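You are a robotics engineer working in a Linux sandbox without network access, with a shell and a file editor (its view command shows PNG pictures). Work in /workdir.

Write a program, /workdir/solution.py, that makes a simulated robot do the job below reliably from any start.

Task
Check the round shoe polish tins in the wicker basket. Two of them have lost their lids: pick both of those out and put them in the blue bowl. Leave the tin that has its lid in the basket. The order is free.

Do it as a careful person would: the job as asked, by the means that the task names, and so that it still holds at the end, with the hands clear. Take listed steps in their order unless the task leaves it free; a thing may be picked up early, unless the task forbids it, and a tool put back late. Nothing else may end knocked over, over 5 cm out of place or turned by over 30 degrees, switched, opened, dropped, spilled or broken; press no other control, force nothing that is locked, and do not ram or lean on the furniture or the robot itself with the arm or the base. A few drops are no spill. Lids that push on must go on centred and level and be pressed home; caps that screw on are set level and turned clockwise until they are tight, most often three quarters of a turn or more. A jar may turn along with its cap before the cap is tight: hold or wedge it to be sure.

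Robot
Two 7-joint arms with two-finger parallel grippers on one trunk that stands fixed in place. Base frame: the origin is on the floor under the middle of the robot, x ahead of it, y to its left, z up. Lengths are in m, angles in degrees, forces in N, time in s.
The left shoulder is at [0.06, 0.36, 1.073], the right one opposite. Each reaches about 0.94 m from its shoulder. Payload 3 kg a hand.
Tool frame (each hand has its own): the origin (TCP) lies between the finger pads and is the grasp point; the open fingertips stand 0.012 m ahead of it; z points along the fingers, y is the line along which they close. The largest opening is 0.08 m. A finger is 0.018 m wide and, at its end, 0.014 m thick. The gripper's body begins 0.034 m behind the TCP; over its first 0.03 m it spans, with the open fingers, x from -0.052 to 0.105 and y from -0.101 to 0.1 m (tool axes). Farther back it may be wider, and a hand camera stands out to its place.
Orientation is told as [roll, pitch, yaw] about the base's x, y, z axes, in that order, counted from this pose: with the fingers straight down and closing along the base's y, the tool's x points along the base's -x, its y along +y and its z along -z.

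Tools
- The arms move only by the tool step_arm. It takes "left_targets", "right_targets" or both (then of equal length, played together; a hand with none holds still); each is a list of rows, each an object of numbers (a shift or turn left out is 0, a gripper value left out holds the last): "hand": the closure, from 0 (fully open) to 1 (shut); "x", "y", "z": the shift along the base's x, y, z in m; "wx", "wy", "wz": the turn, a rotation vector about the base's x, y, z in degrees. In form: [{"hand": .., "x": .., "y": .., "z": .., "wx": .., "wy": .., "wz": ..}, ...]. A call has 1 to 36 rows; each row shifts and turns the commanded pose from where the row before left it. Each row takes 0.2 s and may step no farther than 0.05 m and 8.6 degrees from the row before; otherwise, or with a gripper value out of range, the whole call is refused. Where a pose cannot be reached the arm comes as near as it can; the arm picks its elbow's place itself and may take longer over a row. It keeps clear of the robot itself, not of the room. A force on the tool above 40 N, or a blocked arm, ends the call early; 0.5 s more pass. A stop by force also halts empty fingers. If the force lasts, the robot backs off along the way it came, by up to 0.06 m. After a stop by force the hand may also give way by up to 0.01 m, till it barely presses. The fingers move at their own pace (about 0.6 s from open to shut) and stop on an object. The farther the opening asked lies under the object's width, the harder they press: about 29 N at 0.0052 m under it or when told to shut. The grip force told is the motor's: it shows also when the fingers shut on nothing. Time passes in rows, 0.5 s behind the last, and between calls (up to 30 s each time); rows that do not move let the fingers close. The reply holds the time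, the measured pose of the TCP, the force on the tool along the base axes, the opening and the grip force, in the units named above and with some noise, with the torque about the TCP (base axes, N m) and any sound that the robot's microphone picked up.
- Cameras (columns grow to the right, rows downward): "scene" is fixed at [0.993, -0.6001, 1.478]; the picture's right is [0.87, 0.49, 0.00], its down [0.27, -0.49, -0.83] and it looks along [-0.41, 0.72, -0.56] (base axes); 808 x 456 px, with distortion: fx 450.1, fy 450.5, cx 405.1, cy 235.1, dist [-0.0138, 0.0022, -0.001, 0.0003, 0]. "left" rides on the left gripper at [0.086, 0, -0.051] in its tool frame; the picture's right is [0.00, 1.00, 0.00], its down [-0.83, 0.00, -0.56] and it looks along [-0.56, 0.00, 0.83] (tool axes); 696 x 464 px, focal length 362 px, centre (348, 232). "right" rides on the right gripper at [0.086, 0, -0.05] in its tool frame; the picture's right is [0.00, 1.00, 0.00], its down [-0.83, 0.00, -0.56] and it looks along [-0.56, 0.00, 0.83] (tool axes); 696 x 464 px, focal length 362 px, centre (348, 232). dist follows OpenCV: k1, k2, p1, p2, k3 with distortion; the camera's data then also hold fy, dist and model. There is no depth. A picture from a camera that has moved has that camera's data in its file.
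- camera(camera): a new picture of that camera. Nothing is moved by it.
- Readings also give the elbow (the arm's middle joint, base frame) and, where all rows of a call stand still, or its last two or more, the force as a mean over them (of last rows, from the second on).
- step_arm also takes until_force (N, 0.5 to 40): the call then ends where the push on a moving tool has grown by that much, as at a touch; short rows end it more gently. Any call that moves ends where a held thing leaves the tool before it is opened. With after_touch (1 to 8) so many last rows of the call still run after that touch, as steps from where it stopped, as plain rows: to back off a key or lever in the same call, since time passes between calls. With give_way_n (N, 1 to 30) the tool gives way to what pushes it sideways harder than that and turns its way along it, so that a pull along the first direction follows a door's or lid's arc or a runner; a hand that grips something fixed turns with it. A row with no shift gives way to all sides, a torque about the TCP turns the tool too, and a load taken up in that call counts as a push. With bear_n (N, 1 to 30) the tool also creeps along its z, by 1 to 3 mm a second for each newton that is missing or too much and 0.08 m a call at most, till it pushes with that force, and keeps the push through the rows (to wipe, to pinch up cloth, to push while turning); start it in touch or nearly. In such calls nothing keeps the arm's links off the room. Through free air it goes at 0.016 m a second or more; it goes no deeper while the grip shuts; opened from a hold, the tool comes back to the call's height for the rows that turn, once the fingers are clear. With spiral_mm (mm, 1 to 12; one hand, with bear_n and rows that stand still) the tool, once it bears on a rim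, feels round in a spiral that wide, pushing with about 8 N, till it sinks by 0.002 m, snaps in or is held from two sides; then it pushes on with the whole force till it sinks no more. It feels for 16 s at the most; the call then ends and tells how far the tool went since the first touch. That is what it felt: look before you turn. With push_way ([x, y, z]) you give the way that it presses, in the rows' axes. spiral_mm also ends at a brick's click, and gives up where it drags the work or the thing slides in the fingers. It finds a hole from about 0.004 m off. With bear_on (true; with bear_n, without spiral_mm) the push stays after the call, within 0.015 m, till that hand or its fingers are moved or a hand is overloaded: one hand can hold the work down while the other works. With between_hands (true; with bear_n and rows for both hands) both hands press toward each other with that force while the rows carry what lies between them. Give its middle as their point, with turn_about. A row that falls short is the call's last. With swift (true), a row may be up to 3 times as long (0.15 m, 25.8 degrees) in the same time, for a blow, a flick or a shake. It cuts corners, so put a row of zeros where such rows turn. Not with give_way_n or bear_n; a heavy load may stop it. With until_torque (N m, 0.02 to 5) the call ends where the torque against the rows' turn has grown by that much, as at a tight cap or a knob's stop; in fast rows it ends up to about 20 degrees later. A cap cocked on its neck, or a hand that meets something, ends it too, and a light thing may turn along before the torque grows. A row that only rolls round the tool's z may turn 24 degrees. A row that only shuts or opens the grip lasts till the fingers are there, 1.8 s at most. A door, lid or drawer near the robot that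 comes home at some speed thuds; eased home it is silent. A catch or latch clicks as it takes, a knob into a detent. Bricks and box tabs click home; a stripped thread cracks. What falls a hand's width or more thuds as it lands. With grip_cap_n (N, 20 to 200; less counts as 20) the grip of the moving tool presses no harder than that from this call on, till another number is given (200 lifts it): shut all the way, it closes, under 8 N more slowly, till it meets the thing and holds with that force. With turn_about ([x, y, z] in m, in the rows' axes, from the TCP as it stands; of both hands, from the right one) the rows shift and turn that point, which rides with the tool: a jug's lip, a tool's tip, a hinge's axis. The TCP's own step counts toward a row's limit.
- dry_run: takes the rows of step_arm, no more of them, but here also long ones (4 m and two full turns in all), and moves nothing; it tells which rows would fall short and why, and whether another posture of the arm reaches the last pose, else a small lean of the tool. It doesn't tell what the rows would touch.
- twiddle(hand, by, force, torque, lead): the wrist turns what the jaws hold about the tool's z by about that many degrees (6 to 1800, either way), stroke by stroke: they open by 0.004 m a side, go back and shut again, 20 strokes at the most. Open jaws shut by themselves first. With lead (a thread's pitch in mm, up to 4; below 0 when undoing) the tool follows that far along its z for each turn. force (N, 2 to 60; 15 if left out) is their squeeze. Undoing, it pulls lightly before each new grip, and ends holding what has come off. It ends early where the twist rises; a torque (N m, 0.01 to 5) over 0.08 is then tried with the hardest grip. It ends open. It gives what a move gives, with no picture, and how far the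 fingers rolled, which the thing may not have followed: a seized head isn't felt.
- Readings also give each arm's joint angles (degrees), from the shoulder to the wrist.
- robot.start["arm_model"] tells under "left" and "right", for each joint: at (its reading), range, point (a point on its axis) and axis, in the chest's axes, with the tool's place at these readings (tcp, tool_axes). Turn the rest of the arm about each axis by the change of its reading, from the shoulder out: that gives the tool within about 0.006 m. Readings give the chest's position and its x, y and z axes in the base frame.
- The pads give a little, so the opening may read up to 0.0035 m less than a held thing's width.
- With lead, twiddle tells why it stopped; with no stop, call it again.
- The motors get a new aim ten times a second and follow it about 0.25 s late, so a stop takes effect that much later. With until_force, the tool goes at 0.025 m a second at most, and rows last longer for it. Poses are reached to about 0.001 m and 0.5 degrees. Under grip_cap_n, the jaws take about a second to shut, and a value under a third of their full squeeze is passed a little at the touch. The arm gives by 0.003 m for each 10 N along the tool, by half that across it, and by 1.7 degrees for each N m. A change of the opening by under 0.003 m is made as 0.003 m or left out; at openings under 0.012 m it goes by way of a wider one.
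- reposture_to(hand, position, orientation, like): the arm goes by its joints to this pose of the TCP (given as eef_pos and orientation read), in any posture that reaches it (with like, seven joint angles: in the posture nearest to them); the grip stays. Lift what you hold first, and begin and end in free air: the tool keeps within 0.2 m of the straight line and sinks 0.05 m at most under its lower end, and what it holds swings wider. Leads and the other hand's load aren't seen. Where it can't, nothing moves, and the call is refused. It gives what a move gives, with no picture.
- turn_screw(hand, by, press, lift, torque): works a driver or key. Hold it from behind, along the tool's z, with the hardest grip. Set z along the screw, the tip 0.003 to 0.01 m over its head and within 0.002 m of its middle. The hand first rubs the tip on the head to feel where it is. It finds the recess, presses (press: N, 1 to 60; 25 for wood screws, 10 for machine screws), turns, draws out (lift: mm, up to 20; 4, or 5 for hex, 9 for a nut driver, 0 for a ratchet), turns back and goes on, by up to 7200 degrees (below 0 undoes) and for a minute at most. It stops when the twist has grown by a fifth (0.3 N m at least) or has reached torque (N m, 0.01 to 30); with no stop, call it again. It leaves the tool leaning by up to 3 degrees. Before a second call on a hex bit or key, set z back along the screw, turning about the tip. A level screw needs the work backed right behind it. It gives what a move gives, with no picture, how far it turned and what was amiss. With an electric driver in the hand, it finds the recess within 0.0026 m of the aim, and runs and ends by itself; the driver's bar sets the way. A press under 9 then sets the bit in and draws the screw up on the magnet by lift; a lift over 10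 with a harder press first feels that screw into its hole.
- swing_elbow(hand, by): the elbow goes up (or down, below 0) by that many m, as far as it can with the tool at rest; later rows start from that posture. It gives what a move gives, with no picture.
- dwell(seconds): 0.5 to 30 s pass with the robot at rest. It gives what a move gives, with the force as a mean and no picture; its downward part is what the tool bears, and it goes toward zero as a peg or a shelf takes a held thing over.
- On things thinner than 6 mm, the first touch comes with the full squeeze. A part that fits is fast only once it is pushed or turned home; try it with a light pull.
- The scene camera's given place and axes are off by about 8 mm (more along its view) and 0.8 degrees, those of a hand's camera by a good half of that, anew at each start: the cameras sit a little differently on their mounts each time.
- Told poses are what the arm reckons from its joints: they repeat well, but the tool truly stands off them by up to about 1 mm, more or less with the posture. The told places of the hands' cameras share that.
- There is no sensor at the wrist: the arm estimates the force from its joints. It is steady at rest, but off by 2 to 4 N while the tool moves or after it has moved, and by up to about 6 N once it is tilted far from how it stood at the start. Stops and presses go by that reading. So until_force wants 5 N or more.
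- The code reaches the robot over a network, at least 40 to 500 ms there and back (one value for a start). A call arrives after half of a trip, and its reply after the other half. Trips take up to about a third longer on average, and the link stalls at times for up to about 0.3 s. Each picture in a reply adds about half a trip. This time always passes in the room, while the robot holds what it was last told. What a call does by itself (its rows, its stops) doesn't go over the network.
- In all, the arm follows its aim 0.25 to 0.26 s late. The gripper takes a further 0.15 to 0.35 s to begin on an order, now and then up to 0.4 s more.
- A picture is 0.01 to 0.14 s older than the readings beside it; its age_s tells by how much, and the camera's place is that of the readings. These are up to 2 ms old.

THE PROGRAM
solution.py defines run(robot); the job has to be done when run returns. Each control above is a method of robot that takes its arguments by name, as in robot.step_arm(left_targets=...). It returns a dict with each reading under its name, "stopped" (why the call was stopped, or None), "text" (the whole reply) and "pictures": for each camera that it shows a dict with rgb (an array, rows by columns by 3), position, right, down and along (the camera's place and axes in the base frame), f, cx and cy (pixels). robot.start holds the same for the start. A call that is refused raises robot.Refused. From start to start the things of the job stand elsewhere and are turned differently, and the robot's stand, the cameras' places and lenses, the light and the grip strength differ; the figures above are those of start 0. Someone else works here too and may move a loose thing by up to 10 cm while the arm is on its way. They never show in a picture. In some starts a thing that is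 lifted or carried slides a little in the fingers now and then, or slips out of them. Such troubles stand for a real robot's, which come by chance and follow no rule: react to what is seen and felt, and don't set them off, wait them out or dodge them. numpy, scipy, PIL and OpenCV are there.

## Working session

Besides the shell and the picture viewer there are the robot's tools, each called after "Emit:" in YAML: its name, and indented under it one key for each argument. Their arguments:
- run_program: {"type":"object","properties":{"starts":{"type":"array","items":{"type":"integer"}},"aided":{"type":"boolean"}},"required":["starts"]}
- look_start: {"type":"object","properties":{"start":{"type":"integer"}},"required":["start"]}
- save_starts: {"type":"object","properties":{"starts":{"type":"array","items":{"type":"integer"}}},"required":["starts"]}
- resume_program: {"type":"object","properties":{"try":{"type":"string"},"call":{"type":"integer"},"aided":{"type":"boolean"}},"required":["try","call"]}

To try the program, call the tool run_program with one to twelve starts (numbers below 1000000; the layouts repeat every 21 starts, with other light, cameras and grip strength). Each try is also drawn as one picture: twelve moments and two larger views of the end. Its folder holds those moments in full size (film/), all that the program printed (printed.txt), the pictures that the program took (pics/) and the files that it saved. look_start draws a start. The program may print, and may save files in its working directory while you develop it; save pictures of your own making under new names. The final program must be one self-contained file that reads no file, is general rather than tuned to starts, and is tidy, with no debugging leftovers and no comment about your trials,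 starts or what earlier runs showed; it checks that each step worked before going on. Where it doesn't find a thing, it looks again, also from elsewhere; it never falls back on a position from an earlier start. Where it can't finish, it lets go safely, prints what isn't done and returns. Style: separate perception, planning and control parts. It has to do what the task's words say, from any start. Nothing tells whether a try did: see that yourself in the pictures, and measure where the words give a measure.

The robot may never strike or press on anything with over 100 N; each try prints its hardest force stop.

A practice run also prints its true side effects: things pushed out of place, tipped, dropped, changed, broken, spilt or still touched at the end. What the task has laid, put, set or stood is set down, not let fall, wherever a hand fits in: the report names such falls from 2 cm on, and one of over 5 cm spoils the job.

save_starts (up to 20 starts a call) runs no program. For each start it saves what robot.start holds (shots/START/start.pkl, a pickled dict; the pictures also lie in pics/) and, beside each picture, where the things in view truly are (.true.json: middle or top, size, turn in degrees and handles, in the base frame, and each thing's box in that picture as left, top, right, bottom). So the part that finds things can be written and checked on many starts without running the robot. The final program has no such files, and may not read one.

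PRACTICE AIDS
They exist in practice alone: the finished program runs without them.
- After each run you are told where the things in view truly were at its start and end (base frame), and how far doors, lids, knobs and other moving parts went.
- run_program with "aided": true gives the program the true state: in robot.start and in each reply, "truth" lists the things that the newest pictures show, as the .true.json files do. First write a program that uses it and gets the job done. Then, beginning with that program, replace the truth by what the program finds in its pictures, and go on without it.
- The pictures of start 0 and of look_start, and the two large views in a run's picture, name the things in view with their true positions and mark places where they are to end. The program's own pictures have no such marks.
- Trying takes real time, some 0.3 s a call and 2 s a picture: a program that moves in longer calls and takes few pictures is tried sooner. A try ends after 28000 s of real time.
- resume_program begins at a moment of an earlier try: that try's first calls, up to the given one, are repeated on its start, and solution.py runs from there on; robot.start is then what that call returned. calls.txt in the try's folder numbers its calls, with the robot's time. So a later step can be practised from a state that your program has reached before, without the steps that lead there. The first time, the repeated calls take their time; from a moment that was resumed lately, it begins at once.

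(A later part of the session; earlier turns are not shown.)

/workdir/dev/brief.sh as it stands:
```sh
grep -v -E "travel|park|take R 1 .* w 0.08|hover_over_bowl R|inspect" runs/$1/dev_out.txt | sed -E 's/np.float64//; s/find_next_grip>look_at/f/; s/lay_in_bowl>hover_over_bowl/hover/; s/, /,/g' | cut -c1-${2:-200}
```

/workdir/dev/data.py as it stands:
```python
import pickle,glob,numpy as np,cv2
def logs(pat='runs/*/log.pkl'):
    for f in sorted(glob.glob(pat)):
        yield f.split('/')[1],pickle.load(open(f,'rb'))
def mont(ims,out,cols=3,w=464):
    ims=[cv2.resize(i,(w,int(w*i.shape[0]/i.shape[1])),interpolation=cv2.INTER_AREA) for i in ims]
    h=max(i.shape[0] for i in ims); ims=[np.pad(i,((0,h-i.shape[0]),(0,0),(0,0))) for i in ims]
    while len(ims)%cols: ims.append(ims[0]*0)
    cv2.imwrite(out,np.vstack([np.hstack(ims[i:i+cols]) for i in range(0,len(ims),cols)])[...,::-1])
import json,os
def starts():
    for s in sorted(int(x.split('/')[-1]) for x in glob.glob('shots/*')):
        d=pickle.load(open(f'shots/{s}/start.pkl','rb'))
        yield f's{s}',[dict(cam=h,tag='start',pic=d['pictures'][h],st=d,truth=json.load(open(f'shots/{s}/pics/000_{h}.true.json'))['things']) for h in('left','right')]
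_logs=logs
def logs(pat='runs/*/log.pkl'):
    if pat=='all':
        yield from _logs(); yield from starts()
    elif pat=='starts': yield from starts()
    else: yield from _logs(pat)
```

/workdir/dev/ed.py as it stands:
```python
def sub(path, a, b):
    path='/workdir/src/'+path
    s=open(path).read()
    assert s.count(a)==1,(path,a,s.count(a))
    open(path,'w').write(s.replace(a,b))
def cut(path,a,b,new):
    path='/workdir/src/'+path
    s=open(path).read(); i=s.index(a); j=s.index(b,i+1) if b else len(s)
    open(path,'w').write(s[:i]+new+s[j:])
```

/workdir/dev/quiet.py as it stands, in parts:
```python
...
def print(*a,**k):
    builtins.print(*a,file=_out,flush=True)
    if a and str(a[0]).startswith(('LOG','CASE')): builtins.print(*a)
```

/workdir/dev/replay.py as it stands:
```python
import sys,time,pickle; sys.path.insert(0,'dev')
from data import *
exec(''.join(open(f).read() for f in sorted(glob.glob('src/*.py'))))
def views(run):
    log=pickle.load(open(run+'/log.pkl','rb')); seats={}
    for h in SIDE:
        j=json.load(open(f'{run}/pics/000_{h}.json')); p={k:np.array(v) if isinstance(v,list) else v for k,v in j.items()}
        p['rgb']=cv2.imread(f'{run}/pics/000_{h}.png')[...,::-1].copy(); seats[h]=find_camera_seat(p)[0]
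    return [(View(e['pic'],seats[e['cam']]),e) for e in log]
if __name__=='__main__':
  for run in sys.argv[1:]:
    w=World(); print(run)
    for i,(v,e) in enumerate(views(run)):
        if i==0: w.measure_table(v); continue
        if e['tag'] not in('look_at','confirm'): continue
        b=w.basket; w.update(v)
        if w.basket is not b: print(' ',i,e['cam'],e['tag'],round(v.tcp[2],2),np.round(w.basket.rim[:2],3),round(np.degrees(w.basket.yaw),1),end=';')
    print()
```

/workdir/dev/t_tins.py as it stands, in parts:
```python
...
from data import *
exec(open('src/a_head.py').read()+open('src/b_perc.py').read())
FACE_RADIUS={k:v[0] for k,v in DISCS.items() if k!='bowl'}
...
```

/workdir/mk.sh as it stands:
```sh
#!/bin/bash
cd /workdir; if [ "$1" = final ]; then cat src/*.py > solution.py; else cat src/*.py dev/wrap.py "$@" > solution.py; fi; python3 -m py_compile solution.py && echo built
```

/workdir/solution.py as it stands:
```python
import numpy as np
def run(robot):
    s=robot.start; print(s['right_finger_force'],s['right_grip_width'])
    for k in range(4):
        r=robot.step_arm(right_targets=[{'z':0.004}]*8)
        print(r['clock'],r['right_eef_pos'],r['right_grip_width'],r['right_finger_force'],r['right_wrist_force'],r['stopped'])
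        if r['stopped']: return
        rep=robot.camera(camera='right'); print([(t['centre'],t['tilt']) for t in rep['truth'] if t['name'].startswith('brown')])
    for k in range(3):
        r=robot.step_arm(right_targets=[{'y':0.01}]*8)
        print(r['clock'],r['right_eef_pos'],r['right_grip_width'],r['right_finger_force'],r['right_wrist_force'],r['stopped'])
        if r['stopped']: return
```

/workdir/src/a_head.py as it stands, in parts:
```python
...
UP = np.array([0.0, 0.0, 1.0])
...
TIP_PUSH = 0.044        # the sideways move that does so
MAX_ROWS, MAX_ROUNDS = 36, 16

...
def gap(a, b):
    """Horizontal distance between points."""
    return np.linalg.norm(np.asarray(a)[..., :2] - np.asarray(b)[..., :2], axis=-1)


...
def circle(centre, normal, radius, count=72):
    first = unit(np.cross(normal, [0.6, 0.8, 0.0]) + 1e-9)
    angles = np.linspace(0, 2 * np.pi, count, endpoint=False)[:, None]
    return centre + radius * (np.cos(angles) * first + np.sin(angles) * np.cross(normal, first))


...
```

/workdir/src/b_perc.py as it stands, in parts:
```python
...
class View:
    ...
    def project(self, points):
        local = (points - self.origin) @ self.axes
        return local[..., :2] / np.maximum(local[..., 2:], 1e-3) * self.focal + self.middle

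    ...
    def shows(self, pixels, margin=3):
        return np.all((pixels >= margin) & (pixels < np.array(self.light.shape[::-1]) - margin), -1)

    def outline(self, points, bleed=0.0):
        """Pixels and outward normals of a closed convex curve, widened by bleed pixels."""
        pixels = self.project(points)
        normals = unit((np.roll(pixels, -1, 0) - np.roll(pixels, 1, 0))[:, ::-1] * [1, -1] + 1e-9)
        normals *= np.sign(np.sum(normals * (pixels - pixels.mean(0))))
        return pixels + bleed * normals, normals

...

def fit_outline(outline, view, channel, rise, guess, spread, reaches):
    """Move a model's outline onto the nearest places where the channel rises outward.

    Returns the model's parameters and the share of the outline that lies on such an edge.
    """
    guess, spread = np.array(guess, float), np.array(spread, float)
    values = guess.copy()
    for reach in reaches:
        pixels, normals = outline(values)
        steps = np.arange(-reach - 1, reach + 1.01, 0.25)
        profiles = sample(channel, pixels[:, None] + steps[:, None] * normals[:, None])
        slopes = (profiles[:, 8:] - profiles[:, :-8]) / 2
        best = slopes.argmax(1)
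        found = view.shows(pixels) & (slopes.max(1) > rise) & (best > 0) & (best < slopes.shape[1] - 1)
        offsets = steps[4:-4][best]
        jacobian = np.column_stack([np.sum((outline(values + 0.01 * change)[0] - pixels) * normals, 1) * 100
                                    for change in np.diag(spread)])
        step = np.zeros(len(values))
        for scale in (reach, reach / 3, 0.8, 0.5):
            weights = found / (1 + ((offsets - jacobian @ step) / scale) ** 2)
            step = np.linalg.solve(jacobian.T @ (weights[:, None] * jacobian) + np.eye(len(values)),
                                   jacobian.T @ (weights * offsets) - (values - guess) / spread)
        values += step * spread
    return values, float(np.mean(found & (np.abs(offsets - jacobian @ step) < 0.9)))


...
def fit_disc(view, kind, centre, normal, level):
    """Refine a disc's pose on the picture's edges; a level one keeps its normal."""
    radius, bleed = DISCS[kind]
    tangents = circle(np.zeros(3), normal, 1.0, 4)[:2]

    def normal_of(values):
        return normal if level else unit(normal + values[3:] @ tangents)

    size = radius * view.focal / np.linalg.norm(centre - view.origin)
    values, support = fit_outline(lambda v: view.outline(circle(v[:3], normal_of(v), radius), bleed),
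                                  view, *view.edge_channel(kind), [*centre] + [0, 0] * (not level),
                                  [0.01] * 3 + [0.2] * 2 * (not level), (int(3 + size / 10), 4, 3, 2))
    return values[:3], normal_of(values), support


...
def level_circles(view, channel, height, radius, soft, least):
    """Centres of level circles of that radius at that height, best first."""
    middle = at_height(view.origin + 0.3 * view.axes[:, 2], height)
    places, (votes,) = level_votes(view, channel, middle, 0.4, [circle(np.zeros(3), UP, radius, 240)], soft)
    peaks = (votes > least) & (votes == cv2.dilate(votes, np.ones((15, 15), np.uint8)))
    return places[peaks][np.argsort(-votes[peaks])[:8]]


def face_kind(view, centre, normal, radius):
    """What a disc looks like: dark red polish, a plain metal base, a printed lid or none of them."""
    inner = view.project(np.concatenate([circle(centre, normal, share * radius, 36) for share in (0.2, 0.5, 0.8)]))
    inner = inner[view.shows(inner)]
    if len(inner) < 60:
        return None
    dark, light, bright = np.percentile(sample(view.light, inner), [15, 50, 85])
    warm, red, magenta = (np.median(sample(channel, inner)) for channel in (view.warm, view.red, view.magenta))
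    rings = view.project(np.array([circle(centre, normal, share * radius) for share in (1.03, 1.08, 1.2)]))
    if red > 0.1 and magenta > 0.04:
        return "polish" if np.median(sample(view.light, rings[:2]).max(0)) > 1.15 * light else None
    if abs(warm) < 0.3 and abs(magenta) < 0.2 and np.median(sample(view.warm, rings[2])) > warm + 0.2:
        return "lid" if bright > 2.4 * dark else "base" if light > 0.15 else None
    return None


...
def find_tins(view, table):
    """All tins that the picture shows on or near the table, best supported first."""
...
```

Emit:
resume_program:
  try: "runs/014_start1"
  call: 50
  aided: true

```text
start 1: the program ran to its end; ended at 96 s after 3 calls; force stops 0; side effects: brown shoe polish tin was dropped, not set down; brown shoe polish tin was let fall 6 cm into its place; picture: runs/015_start1/film.png
truly, at the start (base frame, m): brown shoe polish tin middle [0.732, -0.145, 0.875], turned -90.0 degrees; drip bowl middle [0.71, 0.133, 0.915], turned 79.0 degrees; brown shoe polish tin middle [0.765, -0.22, 0.875], turned -90.0 degrees; black shoe polish tin lid middle [0.709, -0.278, 0.883], turned -90.0 degrees; black shoe polish tin middle [0.709, -0.278, 0.875], turned -90.0 degrees; welcome basket middle [0.747, -0.2, 0.882], turned -90.0 degrees
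truly, at the end (base frame, m): brown shoe polish tin middle [0.709, 0.125, 0.874], turned 56.0 degrees; drip bowl middle [0.71, 0.133, 0.915], turned 79.0 degrees; brown shoe polish tin middle [0.753, -0.221, 0.875], turned -90.0 degrees; welcome basket middle [0.747, -0.2, 0.882], turned -90.0 degrees; black shoe polish tin lid middle [0.709, -0.278, 0.883], turned -90.0 degrees; black shoe polish tin middle [0.709, -0.278, 0.875], turned -90.0 degrees; rechargeable cell middle [0.957, -0.232, 0.871], turned -90.0 degrees; rechargeable cell middle [0.957, -0.185, 0.871], turned -90.0 degrees; battery tray middle [0.957, -0.21, 0.866], turned -90.0 degrees; rechargeable cell middle [0.957, -0.279, 0.871], turned -90.0 degrees; rechargeable cell middle [0.957, -0.138, 0.871], turned -90.0 degrees; make-up brush middle [0.914, 0.07, 0.872], turned -2.0 degrees; toothbrush middle [0.957, 0.07, 0.873], turned -90.0 degrees; comb middle [1.008, 0.065, 0.867], turned -90.0 degrees; battery charger switch middle [1.175, -0.154, 0.871], turned to -7.0 degrees (shut -7.0, open 7.0); UV steriliser start button middle [1.158, -0.075, 0.882], slid to -0.0 (shut 0.0, open 0.002)
truly, parts that move: battery charger switch turns from -7 (shut) to 7 (open) degrees: -7 at the start, -7 to -7 on the way, -7 at the end; UV steriliser start button slides from 0 (shut) to 2 (open) mm: -0 at the start, -0 to -0 on the way, -0 at the end
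36.7 0.07
93.8 [0.7658, -0.2207, 0.912] 0.07 37.2 [-2.2, 1.0, -0.5] None
[([0.709, 0.125, 0.874], 0), ([0.765, -0.22, 0.907], 0)]
96.1 [0.7652, -0.2207, 0.9433] 0.0598 0.0 [-2.3, 1.8, -1.5] stopped in row 8 (right hand): the held thing left the tool; the commanded pose is now the measured one
```

```bash
cd /workdir && grep -l "left the tool" runs/*/printed.txt runs/*/dev_out.txt 2>/dev/null; for f in $(grep -l "left the tool" runs/0{02,03,04,05,06,07,08,09,10,11}*/printed.txt runs/0{02,03,04,05,06,07,08,09,10,11}*/dev_out.txt 2>/dev/null); do echo == $f; grep -B2 "left the tool" $f | cut -c1-200; done; ls runs | tr '\n' ' '
```

```text
runs/004_start21/printed.txt
runs/004_start42/printed.txt
runs/015_start1/printed.txt
runs/005_start30/dev_out.txt
runs/006_start93/dev_out.txt
runs/007_start135/dev_out.txt
runs/007_start30/dev_out.txt
runs/007_start93/dev_out.txt
runs/009_start1/dev_out.txt
runs/009_start10/dev_out.txt
runs/014_start1/dev_out.txt
runs/014_start16/dev_out.txt
== runs/004_start21/printed.txt
right grip 1 0.071 33.9 [-0.7, -1.3, -0.9] None []
right go [ 0.806 -0.095  0.95 ] err [-0.0002  0.0004  0.0008] ang 0.32 stop None F [-2.1, -0.4, -1.3] w 0.0706 q [19.0, 58.3, 1.1, 45.4, -0.7, 76.5, 64.8] t 12.1 []
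right go [0.7  0.04 0.95] err [ 0.0127 -0.0162 -0.0003] ang 12.0 stop stopped in row 13 (right hand): the held thing left the tool; the commanded pose is now the measured one F [-1.1, -0.4, -0.9] w 0.
== runs/004_start42/printed.txt
left grip 1 0.0616 38.1 [0.0, 0.0, 2.7] None []
left go [0.7  0.04 1.04] err [ 0.      0.     -0.0015] ang 0.41 stop None F [2.1, -0.9, -0.4] w 0.0616 q [16.0, 33.1, 14.4, 77.0, -8.1, 71.3, -59.2] t 39.4 []
left go [0.777 0.233 1.04 ] err [-0.0179 -0.0443 -0.0006] ang 20.7 stop stopped in row 10 (left hand): the held thing left the tool; the commanded pose is now the measured one F [-0.3, -0.9, 0.1] w 0.
== runs/005_start30/dev_out.txt
right grip 1 0.071 37.4 [-1.0, -0.6, -1.1] None []
right go [ 0.715 -0.105  0.95 ] err [ 0.0003 -0.0008 -0.0003] ang 0.14 stop None F [-0.4, 0.5, -1.8] w 0.071 q [20.7, 34.0, 0.6, 87.7, -0.3, 58.3, 66.2] t 9.2 []
right go [0.68 0.1  0.95] err [ 0.0184 -0.1049  0.    ] ang 53.7 stop stopped in row 7 (right hand): the held thing left the tool; the commanded pose is now the measured one F [-0.2, 0.7, -0.8] w 0.0 
== runs/006_start93/dev_out.txt
left go [0.68  0.1   0.874] err [-0.0001  0.0008 -0.0002] ang 0.17 stop None F [-0.1, -0.7, 1.4] w 0.08 q [5.0, 36.9, 20.2, 98.0, -16.0, 48.1, -167.6] t 36.2 []
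left grip 1 0.07 32.2 [-0.5, -0.8, 1.8] None []
left go [0.68 0.1  1.04] err [ 0.0002 -0.0001  0.0004] ang 0.41 stop stopped in row 5 (left hand): the held thing left the tool; the commanded pose is now the measured one F [-0.5, -1.3, 0.9] w 0.0284
== runs/007_start135/dev_out.txt
right go [0.671 0.08  0.874] err [0.0007 0.0002 0.    ] ang 0.28 stop None F [0.1, -1.5, -1.1] w 0.08 q [32.9, 50.2, 4.2, 71.5, -4.0, 58.5, 82.9] t 24.6 []
right grip 1 0.0709 35.9 [-0.2, -1.5, -1.1] None []
right go [0.671 0.08  0.935] err [ 0.0001 -0.0002  0.0004] ang 0.36 stop stopped in row 2 (right hand): the held thing left the tool; the commanded pose is now the measured one F [1.7, -1.2, -1.2] w 0
== runs/007_start30/dev_out.txt
right go [0.68  0.05  0.935] err [ 0.0005 -0.0011  0.0007] ang 0.62 stop None F [0.5, 0.8, -1.2] w 0.071 q [31.6, 42.9, 2.6, 75.1, -2.1, 61.6, 79.1] t 11.6 []
right go [0.66  0.12  0.935] err [-0.0003  0.0003  0.0006] ang 0.37 stop None F [0.6, -0.5, -1.4] w 0.071 q [36.8, 49.9, 3.0, 62.5, -2.5, 67.9, 84.9] t 12.9 []
right go [0.68  0.05  0.935] err [ 0.0001 -0.001   0.    ] ang 0.2 stop stopped in row 2 (right hand): the held thing left the tool; the commanded pose is now the measured one F [0.0, -1.3, -0.5] w 0.
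--
right go [0.682 0.052 0.874] err [ 0.     -0.0001 -0.0002] ang 0.32 stop None F [-1.1, -0.9, -1.0] w 0.0795 q [32.0, 48.5, 2.1, 74.6, -1.5, 57.1, 79.3] t 22.5 []
right grip 1 0.071 38.2 [-1.1, -0.8, -0.9] None []
right go [0.682 0.052 0.935] err [-0.0007  0.      0.0003] ang 0.14 stop stopped in row 2 (right hand): the held thing left the tool; the commanded pose is now the measured one F [-0.6, 0.6, -1.4] w 0
== runs/007_start93/dev_out.txt
right go [0.67  0.081 0.874] err [ 0.0003  0.0002 -0.0012] ang 0.32 stop None F [-0.8, 0.4, 1.2] w 0.08 q [33.9, 50.3, 2.8, 71.3, -2.5, 58.7, 82.0] t 40.8 []
right grip 1 0.0712 32.2 [-0.7, 0.4, 1.3] None []
right go [0.67  0.081 0.935] err [ 0.0003 -0.0005  0.0007] ang 0.0 stop stopped in row 2 (right hand): the held thing left the tool; the commanded pose is now the measured one F [1.3, 1.5, 1.8] w 0.06
--
right go [0.671 0.08  0.874] err [0.     0.0002 0.0004] ang 0.0 stop None F [1.5, 0.7, 0.8] w 0.08 q [34.1, 50.0, 2.4, 71.7, -2.1, 58.4, 81.7] t 51.4 []
right grip 1 0.0712 31.9 [1.9, 0.4, 0.6] None []
right go [0.671 0.08  0.935] err [ 0.     -0.0004  0.0002] ang 0.1 stop stopped in row 2 (right hand): the held thing left the tool; the commanded pose is now the measured one F [1.2, 0.7, 1.1] w 0.05
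== runs/009_start1/dev_out.txt
right grip 1 0.0711 37.2 [0.0, 1.2, -1.7] None []
right go [ 0.732 -0.145  0.95 ] err [-0.0006  0.0005 -0.0006] ang 0.32 stop None F [-1.6, 0.9, 0.1] w 0.0721 q [17.5, 34.4, 0.3, 87.2, -0.3, 58.4, 63.3] t 12.5 []
right go [ 0.732 -0.145  1.01 ] err [-0.0007  0.0006 -0.059 ] ang 83.2 stop stopped in row 1 (right hand): the held thing left the tool; the commanded pose is now the measured one F [-1.9, -1.1, -0.9]
== runs/009_start10/dev_out.txt
right go [ 0.715 -0.109  0.879] err [ 0.     -0.0004 -0.0012] ang 0.41 stop None F [0.8, -0.9, 0.7] w 0.08 q [17.0, 39.7, 4.8, 89.6, -4.1, 51.3, 68.2] t 12.5 []
right grip 1 0.0712 37.9 [0.4, -1.1, 0.8] None []
right go [ 0.715 -0.109  0.95 ] err [-0.0003  0.0003  0.0008] ang 0.28 stop stopped in row 2 (right hand): the held thing left the tool; the commanded pose is now the measured one F [0.7, -2.3, 0.6] w
002_start0 003_start0 004_start21 004_start42 005_start30 005_start51 005_start72 005_start9 006_start114 006_start51 006_start9 006_start93 007_start135 007_start156 007_start177 007_start30 007_start9 007_start93 008_start0 008_start156 009_start1 009_start10 009_start12 009_start2 009_start3 009_start4 009_start5 009_start6 009_start7 009_start8 010_start0 010_start9 011_start0 011_start9 012_start0 012_start13 012_start14 012_start15 012_start18 012_start9 013_start9 014_start1 014_start11 014_start15 014_start16 014_start17 014_start19 014_start2 014_start9 015_start1 
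```

```bash
cd /workdir && cat > dev/t1.py <<'EOF'
from replay import *
V=views('runs/014_start1')
for i in (17,18,19,22,25,28):
    v,e=V[i]; print(i,e['tag'],np.round(v.tcp,3),[(t.face,np.round(t.centre,4).tolist(),round(np.degrees(t.tilt)),round(t.score,2),bool(t.other_pose)) for t in find_tins(v,0.86)])
    c=np.array([0.75,-0.141,0.885]); print('   ',face_kind(v,c,UP,0.036),fit_disc(v,'base',c,UP,True)[::2],np.round(level_circles(v,v.warm,0.8825,TIN_RADIUS,0.05,0.2),3).tolist())
mont([V[i][1]['pic']['rgb'] for i in (17,18,19,22,25,28)],'/tmp/m.png')
EOF
cd /workdir && PYTHONPATH=dev python3 dev/t1.py; bash dev/brief.sh 014_start17 230 | sed -n '/^3[6-9]/,/^6[2-9]/p' | grep -v hand_over | head -40
```

```text
36 hover LOOK left #12 [0.727,-0.136,0.875]/0 [0.689,0.235,0.915]/0 [0.687,0.202,1.021]/91
37 t74 lay_in_bowl L 24 [0.6882,0.2014,0.9384] [0,0,0] w 0.0193 F [1,-1,1] 
38 t76 lay_in_bowl L 6 [0.6889,0.2449,0.9404] [0,0,0] w 0.0313 F [0,-1,0] 
39 t78 lay_in_bowl L 2 [0.6886,0.245,1.0072] [0,0,0] w 0.0313 F [0,1,0] 
40 t79 lay_in_bowl L 1 [0.6887,0.2448,1.0069] [0,0,0] w 0.08 F [0,0,1] 
45 f LOOK right #14 [0.727,-0.136,0.875]/0 [0.689,0.235,0.915]/0 [0.696,0.242,0.874]/0
   PLAN [('polish',[0.729,-0.136,0.873],0,False)] bowl [0.688  0.236  0.9711] [([0.008,0.007,-0.098],0)] -> ('right','drag',40,0,0.021,(18.8),array([-4.30237233e-02,-2.54746783e-02, 1.91341716e-11]))
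47 take>confirm LOOK right #15 [0.727,-0.136,0.875]/0 [0.689,0.235,0.915]/0 [0.696,0.242,0.874]/0
48 t93 take R 10 [0.7119,-0.1491,0.9071] [0,0,40] w 0.08 F [0,1,0] 
49 take>confirm LOOK right #16 [0.727,-0.136,0.875]/0 [0.689,0.235,0.915]/0 [0.696,0.242,0.874]/0
50 t96 take R 7 [0.7119,-0.1499,0.8789] [0,0,40] w 0.08 F [2,1,1] 
51 t97 take R 1 [0.7118,-0.1501,0.8793] [0,0,40] w 0.0636 F [2,0,1] 
52 t100 drag R 10 [0.6692,-0.175,0.8796] [0,0,40] w 0.0634 F [0,2,-1] 
53 t101 drag>release R 1 [0.6692,-0.175,0.8796] [0,0,40] w 0.08 F [0,1,-2] 
54 t102 drag R 2 [0.6682,-0.175,0.9294] [0,0,40] w 0.08 F [0,0,-1] 
56 f LOOK right #17 [0.687,-0.16,0.875]/0 [0.689,0.235,0.915]/0 [0.696,0.242,0.874]/0
   PLAN [('polish',[0.687,-0.162,0.875],0,False)] bowl [0.688  0.236  0.9711] [([0.008,0.007,-0.098],0)] -> ('right','offer',20,0,0,(1.0),None)
58 take>confirm LOOK right #18 [0.687,-0.16,0.875]/0 [0.689,0.235,0.915]/0 [0.696,0.242,0.874]/0
59 t112 take R 10 [0.6874,-0.1614,0.9086] [0,0,20] w 0.08 F [0,1,2] 
60 take>confirm LOOK right #19 [0.687,-0.16,0.875]/0 [0.689,0.235,0.915]/0 [0.696,0.242,0.874]/0
61 t115 take R 7 [0.6864,-0.1607,0.8791] [0,0,20] w 0.08 F [0,2,2] 
62 t116 take R 1 [0.6864,-0.1607,0.8792] [0,0,20] w 0.0703 F [0,2,2] Traceback (most recent call last):
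  File "/workdir/dev/t1.py", line 1, in <module>
    from replay import *
  File "/workdir/dev/replay.py", line 2, in <module>
    from data import *
  File "/workdir/dev/data.py", line 1, in <module>
    import pickle,glob,numpy as np,cv2
ModuleNotFoundError: No module named 'cv2'
```

View /tmp/m.png

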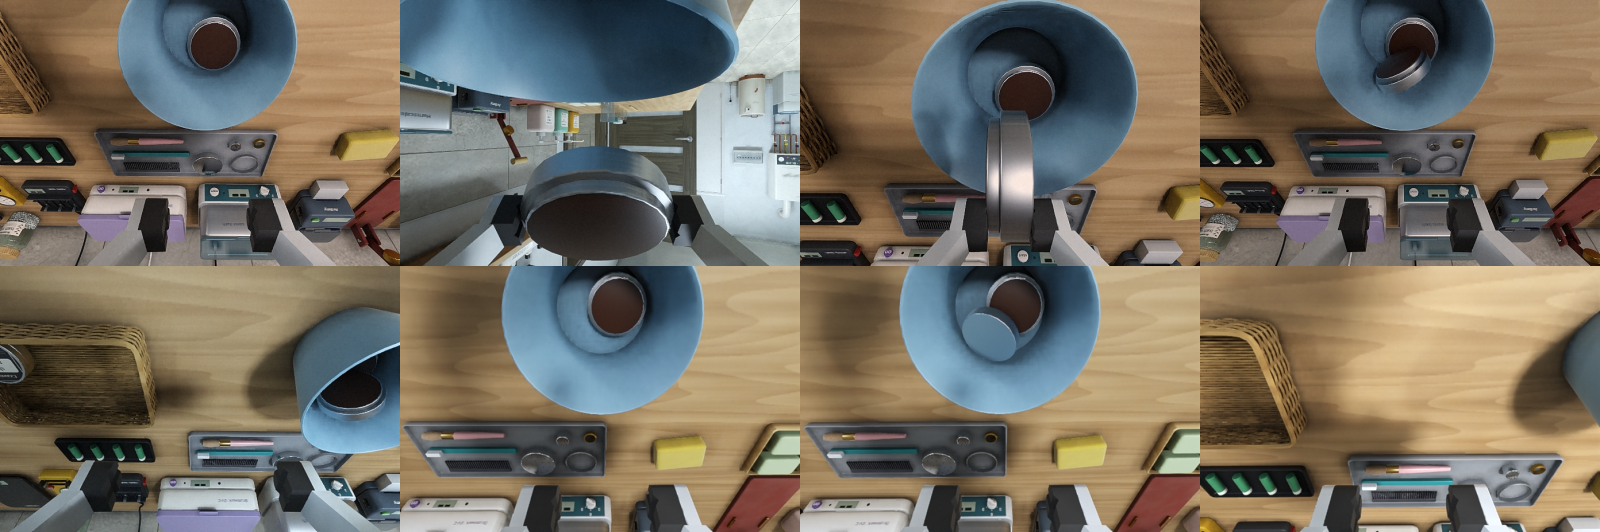

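```bash
cd /workdir && python3 dev/t1.py
```

```text
17 look_at [ 0.715 -0.065  1.06 ] [('base', [0.7502, -0.1411, 0.8735], 0, 1.0, False)]
    base (array([ 0.75017819, -0.14107781,  0.88355723]), 1.0) [[0.752, -0.142, 0.882], [0.712, -0.282, 0.882], [0.938, -0.158, 0.882], [0.708, 0.098, 0.882], [0.686, 0.108, 0.882], [0.902, 0.0, 0.882], [0.936, 0.046, 0.882], [0.992, 0.002, 0.882]]
18 confirm [ 0.75  -0.139  1.006] [('base', [0.7494, -0.1412, 0.8755], 0, 0.85, False), ('lid', [0.9104, -0.0055, 0.8664], 0, 0.38, False)]
    base (array([ 0.74943527, -0.1411807 ,  0.88550345]), 0.8333333333333334) [[0.75, -0.141, 0.882], [0.904, -0.011, 0.882], [0.932, -0.167, 0.882], [0.988, -0.013, 0.882], [0.7, 0.079, 0.882], [0.962, -0.013, 0.882], [0.992, -0.103, 0.882], [0.938, -0.211, 0.882]]
19 confirm [ 0.749 -0.143  0.91 ] [('base', [0.7505, -0.1413, 0.8752], 0, 0.5, False)]
    base (array([ 0.7504926 , -0.14133217,  0.88524152]), 0.4444444444444444) [[0.752, -0.138, 0.882], [0.708, -0.054, 0.882], [0.83, -0.142, 0.882]]
22 confirm [ 0.75  -0.142  0.91 ] []
    base (array([ 0.75041463, -0.14145405,  0.88496885]), 0.4027777777777778) [[0.752, -0.14, 0.882], [0.828, -0.142, 0.882], [0.708, -0.052, 0.882]]
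25 confirm [ 0.75  -0.141  0.909] [('base', [0.7505, -0.1409, 0.875], 0, 0.51, False)]
    base (array([ 0.75050858, -0.14091077,  0.8850289 ]), 0.5) [[0.753, -0.139, 0.882], [0.841, -0.165, 0.882], [0.869, -0.135, 0.882], [0.707, -0.053, 0.882]]
28 confirm [ 0.75  -0.141  0.909] [('base', [0.7506, -0.1406, 0.8751], 0, 0.53, False)]
    base (array([ 0.75061916, -0.14056642,  0.88504387]), 0.5138888888888888) [[0.753, -0.139, 0.882], [0.841, -0.165, 0.882], [0.869, -0.135, 0.882], [0.707, -0.053, 0.882], [0.707, -0.135, 0.882]]
```

View /tmp/m.png

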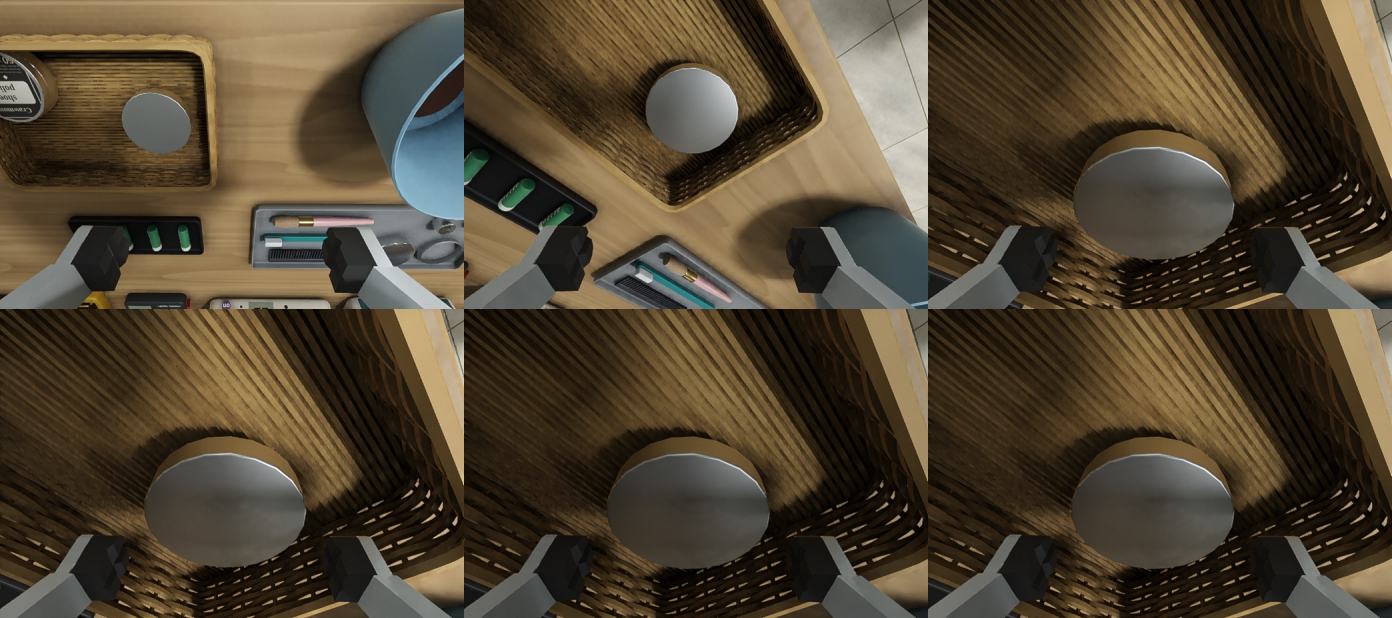

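```bash
cd /workdir && cat dev/t_tins.py | head -50; python3 - <<'EOF'
import sys; sys.path.insert(0,'/workdir/dev')
from ed import *
sub('b_perc.py','def fit_outline(outline, view, channel, rise, guess, spread, reaches):','def fit_outline(outline, view, channel, rise, guess, spread, reaches, tolerance=0.9):')
sub('b_perc.py','the share of the outline that lies on such an edge.','the share of the outline that lies within tolerance of such an edge.')
sub('b_perc.py','< 0.9)))','< tolerance)))')
sub('b_perc.py','''(int(3 + size / 10), 4, 3, 2))''','''(int(3 + size / 10), 4, 3, 2),
                                  max(0.9, size / 65))''')
EOF
python3 dev/t1.py | grep -v "^   "
cat > dev/t_conf.py <<'EOF'
from replay import *
from multiprocessing import Pool
def one(run):
    out=[]
    for i,(v,e) in enumerate(views(run)):
        if e['tag'] not in('confirm','look_at') or not e['truth']: continue
        tins=find_tins(v,0.86); T=[t for t in e['truth'] if t['name'].startswith('brown')]
        B=[np.array(t['centre']) for t in e['truth'] if t['name']=='drip bowl']
        for t in T:
            c=np.array(t['centre']); 
            if B and gap(c,B[0])<0.08: continue
            if not v.shows(v.project(circle(c+0.01*UP,UP,0.036))).all(): continue
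            m=[x for x in tins if np.linalg.norm(x.centre-c)<0.012 and x.face!='lid']
            out.append((run,i,e['tag'],round(v.tcp[2],2),t['tilt'],m[0].face if m else None,m[0].score if m else 0,gap(m[0].centre,c) if m else 0))
        for x in tins:
            if x.face!='lid' and all(np.linalg.norm(x.centre-t['centre'])>0.015 for t in T): out.append((run,i,'FALSE',x.face,np.round(x.centre,3).tolist(),round(x.score,2),round(np.degrees(x.tilt))))
    return out
if __name__=='__main__':
    runs=[r for p in sys.argv[1:] for r in sorted(glob.glob(f'runs/{p}_start*')) if os.path.exists(r+'/log.pkl')]
    R=sum(Pool(os.cpu_count()).map(one,runs),[])
    for r in R:
        if r[2]=='FALSE' or r[6]<0.65 or r[7]>0.004: print(r)
    G=[r for r in R if r[2]!='FALSE']; print(len(G),np.percentile([r[6] for r in G],[1,5,50]),np.percentile([r[7] for r in G],[50,95,100]))
EOF
nproc; python3 dev/t_conf.py 012 014
```

```text
import sys,time; sys.path.insert(0,'dev')
from data import *
exec(open('src/a_head.py').read()+open('src/b_perc.py').read())
FACE_RADIUS={k:v[0] for k,v in DISCS.items() if k!='bowl'}
def draw(v,rgb,tins,txt=''):
    im=rgb.copy()
    for t in tins:
        for p in v.project(circle(t.centre+t.normal*0.01,t.normal,FACE_RADIUS[t.face],40)): cv2.circle(im,tuple(np.round(p).astype(int)),2,{'polish':(0,255,0),'base':(255,0,0),'lid':(0,128,255)}[t.face],-1)
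    cv2.putText(im,txt,(5,22),0,0.7,(255,255,0),2); return im
def items(pat):
  for n,L in logs(pat):
    seats={}
    for e in L:
        h=e['cam']
        if h!='scene' and h not in seats and e['st'][h+'_grip_width']>0.079: seats[h]=find_camera_seat(e['pic'])
    for i,e in enumerate(L):
        if e['cam'] in seats: yield n,i,e,View(e['pic'],seats[e['cam']][0]),seats[e['cam']]
if __name__=='__main__':
  rows=[];miss=[];false=[];t0=time.time();cnt=0
  for n,i,e,v,seat in items(sys.argv[1]):
    tins=find_tins(v,0.86); cnt+=1
    T=[t for t in e['truth'] or [] if t['name'].endswith('polish tin')]; used=set()
    for t in T:
        c=np.array(t['centre']); kind='lid' if t['name'].startswith('black') else 'polish' if t['tilt']<90 else 'base'
        m=[x for x in tins if np.linalg.norm(x.centre-c)<0.022]
        px=v.project(circle(c+[0,0,.01],UP,0.036)); vis=v.shows(px).all() and not ((px[:,1]>335)&(abs(px[:,0]-348)>135)).any()
        if m:
            x=m[0]; used.add(id(x)); rows.append((n,i,e['tag'],kind,x.face,t['tilt'],np.degrees(x.tilt),None if x.other_pose is None else np.degrees(np.arccos(x.other_pose[1][2])),x.score,(x.centre-c),v.tool_axes,np.linalg.norm(c-v.origin),e['cam']))
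        elif vis and e['tag'] not in('held','offer','pre','pre2','at','taken','in','down','open') and c[2]<0.91: miss.append((kind,draw(v,e['pic']['rgb'],tins,f"{n} {i} miss {kind} {t['tilt']}")))
    for x in tins:
        if id(x) not in used and 0.84<x.centre[2]<0.94: false.append(draw(v,e['pic']['rgb'],[x],f"{n} {i} false {np.round(x.centre,2)} {x.score:.2f}"))
  print('pics',cnt,'s/pic',(time.time()-t0)/cnt,'hits',len(rows),'miss',{k:sum(m[0]==k for m in miss) for k in FACE_RADIUS},'false',len(false))
  for k in FACE_RADIUS:
    for lo,hi in [(0,0.14),(0.14,0.22),(0.22,0.3),(0.3,1)]:
        R=[r for r in rows if r[3]==k and r[5] in(0,180) and lo<r[11]<hi and r[7] is None]
        if R: E=np.array([r[9]@r[10] for r in R])*1e3; print(k,lo,len(R),'tool err med',np.round(np.median(E,0),2),'sd',np.round(E.std(0),2),'max',np.round(abs(E).max(0),1),'score',np.round(np.percentile([r[8] for r in R],[5,50]),2))
  print('wrong face',[(r[0],r[1],r[3],r[4]) for r in rows if r[3]!=r[4]])
  print('flat as tilted',[(r[0],r[1],r[3],round(r[6])) for r in rows if r[5] in(0,180) and r[7] is not None])
  print('tilted',[(r[5],round(r[6]),r[7] and round(r[7]),round(1e3*np.linalg.norm(r[9]))) for r in rows if 3<r[5]<177][:60])
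  pickle.dump((rows,miss,false),open('/tmp/res.pkl','wb'))
17 look_at [ 0.715 -0.065  1.06 ] [('base', [0.7502, -0.1411, 0.8735], 0, 1.0, False)]
18 confirm [ 0.75  -0.139  1.006] [('base', [0.7494, -0.1412, 0.8755], 0, 0.97, False), ('lid', [0.9104, -0.0055, 0.8664], 0, 0.38, False)]
19 confirm [ 0.749 -0.143  0.91 ] [('base', [0.7505, -0.1413, 0.8752], 0, 0.94, False)]
22 confirm [ 0.75  -0.142  0.91 ] [('base', [0.7504, -0.1415, 0.875], 0, 0.93, False)]
25 confirm [ 0.75  -0.141  0.909] [('base', [0.7505, -0.1409, 0.875], 0, 0.92, False)]
28 confirm [ 0.75  -0.141  0.909] [('base', [0.7506, -0.1406, 0.875], 0, 0.9, False)]
2
('runs/012_start0', 7, 'confirm', np.float64(0.91), 0, None, 0, 0)
('runs/012_start14', 13, 'confirm', np.float64(0.91), 0, 'polish', 0.5416666666666666, np.float64(0.003465250873383107))
('runs/012_start15', 7, 'confirm', np.float64(0.91), 0, None, 0, 0)
('runs/014_start17', 4, 'confirm', np.float64(0.91), 0, 'polish', 0.5833333333333334, np.float64(0.0011099636256201805))
('runs/014_start17', 7, 'confirm', np.float64(0.91), 0, None, 0, 0)
230 [0.15708333 0.76388889 0.97222222] [0.00100491 0.00203171 0.00346525]
```

```bash
cd /workdir && cat > dev/show.py <<'EOF'
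from replay import *
ims=[]
for a in sys.argv[1:]:
    run,idx=a.split(':'); V=views('runs/'+run)
    for i in map(int,idx.split(',')):
        v,e=V[i]; im=e['pic']['rgb'].copy()
        for t in find_tins(v,0.86):
            for p in v.project(circle(t.centre+t.normal*0.01,t.normal,DISCS[t.face][0],40)): cv2.circle(im,tuple(np.round(p).astype(int)),2,{'polish':(0,255,0),'base':(255,0,0),'lid':(0,128,255)}[t.face],-1)
        cv2.putText(im,f'{run} {i}',(5,22),0,0.7,(255,255,0),2); ims.append(im)
mont(ims,'/tmp/m.png')
EOF
python3 dev/show.py 012_start0:7 012_start14:13 012_start15:7 014_start17:4,7 014_start17:10; bash dev/brief.sh 014_start17 200 | head -24 | tail -20
```

```text
10 take>confirm LOOK right #3 [0.675,-0.145,0.875]/0 [0.689,0.235,0.915]/0 [0.708,-0.22,0.875]/0
11 t23 take R 10 [0.6745,-0.1457,0.9073] [0,0,-45] w 0.08 F [1,2,-1] 
12 take>confirm LOOK right #4 [0.727,-0.136,0.875]/0 [0.689,0.235,0.915]/0 [0.708,-0.22,0.875]/0
14 f LOOK right #5 [0.727,-0.136,0.875]/0 [0.689,0.235,0.915]/0 [0.708,-0.22,0.875]/0
   PLAN [('polish',[0.708,-0.222,0.874],0,False),('polish',[0.728,-0.136,0.873],0,False)] bowl [0.6883 0.2359 0.9711] [] -> ('right','offer',20,0,0,(1.1),None)
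16 take>confirm LOOK right #6 [0.727,-0.136,0.875]/0 [0.689,0.235,0.915]/0 [0.708,-0.22,0.875]/0
17 t35 take R 10 [0.708,-0.2208,0.9072] [0,0,20] w 0.08 F [0,-1,0] 
18 take>confirm LOOK right #7 [0.727,-0.136,0.875]/0 [0.689,0.235,0.915]/0 [0.708,-0.22,0.875]/0
20 f LOOK right #8 [0.727,-0.136,0.875]/0 [0.689,0.235,0.915]/0 [0.708,-0.22,0.875]/0
   PLAN [('polish',[0.709,-0.222,0.874],0,False),('polish',[0.728,-0.136,0.874],0,False)] bowl [0.6883 0.2359 0.9711] [] -> ('right','offer',45,0,0,(3.5),None)
22 take>confirm LOOK right #9 [0.727,-0.136,0.875]/0 [0.689,0.235,0.915]/0 [0.708,-0.22,0.875]/0
23 t47 take R 10 [0.7091,-0.2207,0.9073] [0,0,45] w 0.08 F [0,0,1] 
24 take>confirm LOOK right #10 [0.727,-0.136,0.875]/0 [0.689,0.235,0.915]/0 [0.708,-0.22,0.875]/0
25 t49 take R 7 [0.7091,-0.22,0.8794] [0,0,45] w 0.08 F [1,1,0] 
26 t51 take R 1 [0.7091,-0.2201,0.8793] [0,0,45] w 0.071 F [0,1,0] 
27 t55 offer R 18 [0.6888,0.2329,1.0304] [0,-45,90] w 0.071 F [1,2,0] 
28 hand_over LOOK right #11 [0.727,-0.136,0.875]/0 [0.689,0.235,0.915]/0 [0.689,0.235,1.026]/45
29 t57 hand_over L 1 [0.481,0.399,1.2035] [0,0,0] w 0.0382 F [-1,0,1] 
30 t59 hand_over L 8 [0.6891,0.2789,1.0709] [-45,0,0] w 0.0382 F [0,0,0] 
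31 t61 hand_over L 6 [0.6893,0.2578,1.0531] [-45,0,0] w 0.0382 F [-1,-1,0] 
```

View /tmp/m.png

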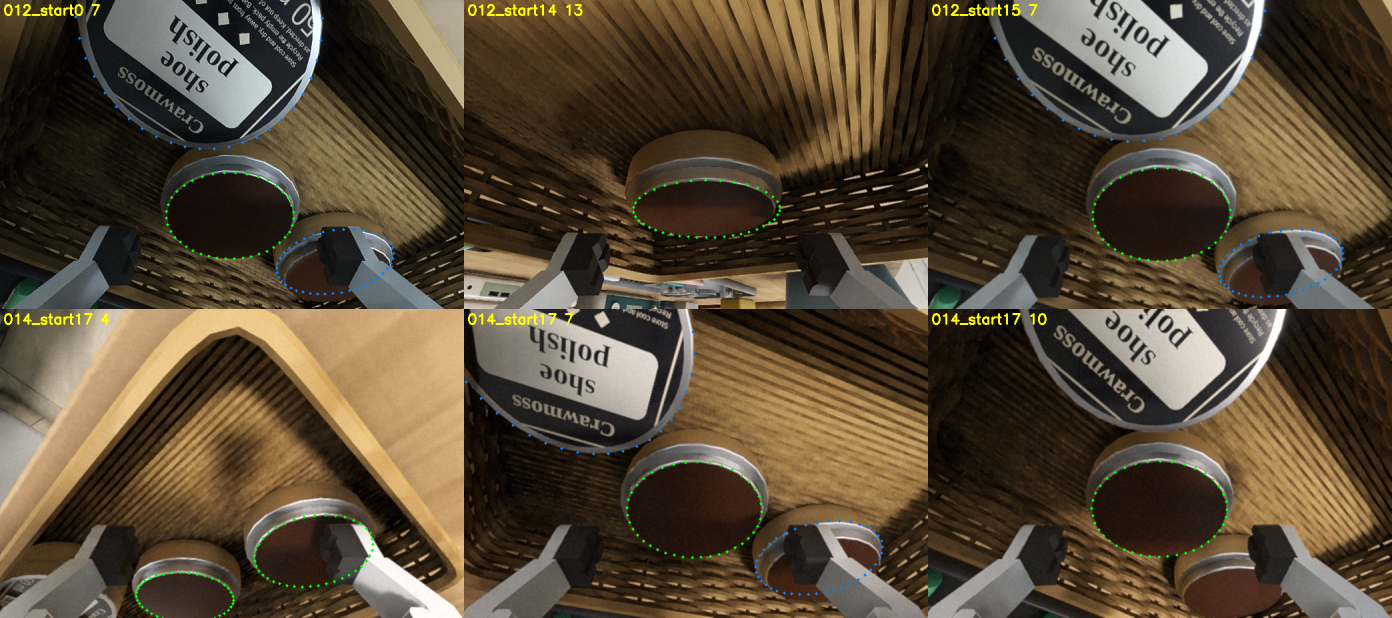

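```bash
cd /workdir && python3 - <<'EOF'
import sys; sys.path.insert(0,'/workdir/dev')
from ed import *
sub('b_perc.py','''    def outline(self, points, bleed=0.0):
''','''    def behind_fingers(self, points):
        """Which of these points the open fingers hide."""
        eye, rays = (self.origin - self.tcp) @ self.tool_axes, (points - self.origin) @ self.tool_axes
        share = (PAD_MIDDLE[0] - eye[0]) / np.minimum(rays[:, 0], -1e-6)
        _, y, z = (eye + share[:, None] * rays).T
        return (share < 1) & (np.abs(np.abs(y) - PAD_MIDDLE[1]) < 0.013) & (z < FINGERTIP + 0.001)

    def outline(self, points, bleed=0.0):
''')
sub('b_perc.py','''    inner = view.project(np.concatenate([circle(centre, normal, share * radius, 36) for share in (0.2, 0.5, 0.8)]))
    inner = inner[view.shows(inner)]
''','''    inner = np.concatenate([circle(centre, normal, share * radius, 36) for share in (0.2, 0.5, 0.8)])
    inner = view.project(inner[~view.behind_fingers(inner)])
    inner = inner[view.shows(inner)]
''')
s=open('/workdir/dev/t_conf.py').read()
s=s.replace("""    return out
""","""        for x in tins:
            if x.face=='lid' and any(gap(x.centre,t['centre'])<0.04 for t in T): out.append((run,i,'FALSE',x.face,np.round(x.centre,3).tolist(),round(x.score,2),round(np.degrees(x.tilt))))
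    return out
""")
open('/workdir/dev/t_conf.py','w').write(s)
EOF
python3 dev/t_conf.py 012 014; ./mk.sh
```

```text
('runs/012_start0', 7, 'confirm', np.float64(0.91), 0, None, 0, 0)
('runs/012_start14', 13, 'confirm', np.float64(0.91), 0, 'polish', 0.5416666666666666, np.float64(0.003465250873383107))
('runs/012_start15', 7, 'confirm', np.float64(0.91), 0, None, 0, 0)
('runs/014_start17', 4, 'confirm', np.float64(0.91), 0, 'polish', 0.5833333333333334, np.float64(0.0011099636256201805))
('runs/014_start17', 7, 'confirm', np.float64(0.91), 0, None, 0, 0)
230 [0.15708333 0.76388889 0.97222222] [0.00100491 0.00203171 0.00346525]
built
```

```bash
cd /workdir && sed -i 's/MAX_ROWS, MAX_ROUNDS = 36, 16/MAX_ROWS, MAX_ROUNDS = 36, 40/' src/a_head.py && ./mk.sh
```

```text
built
```

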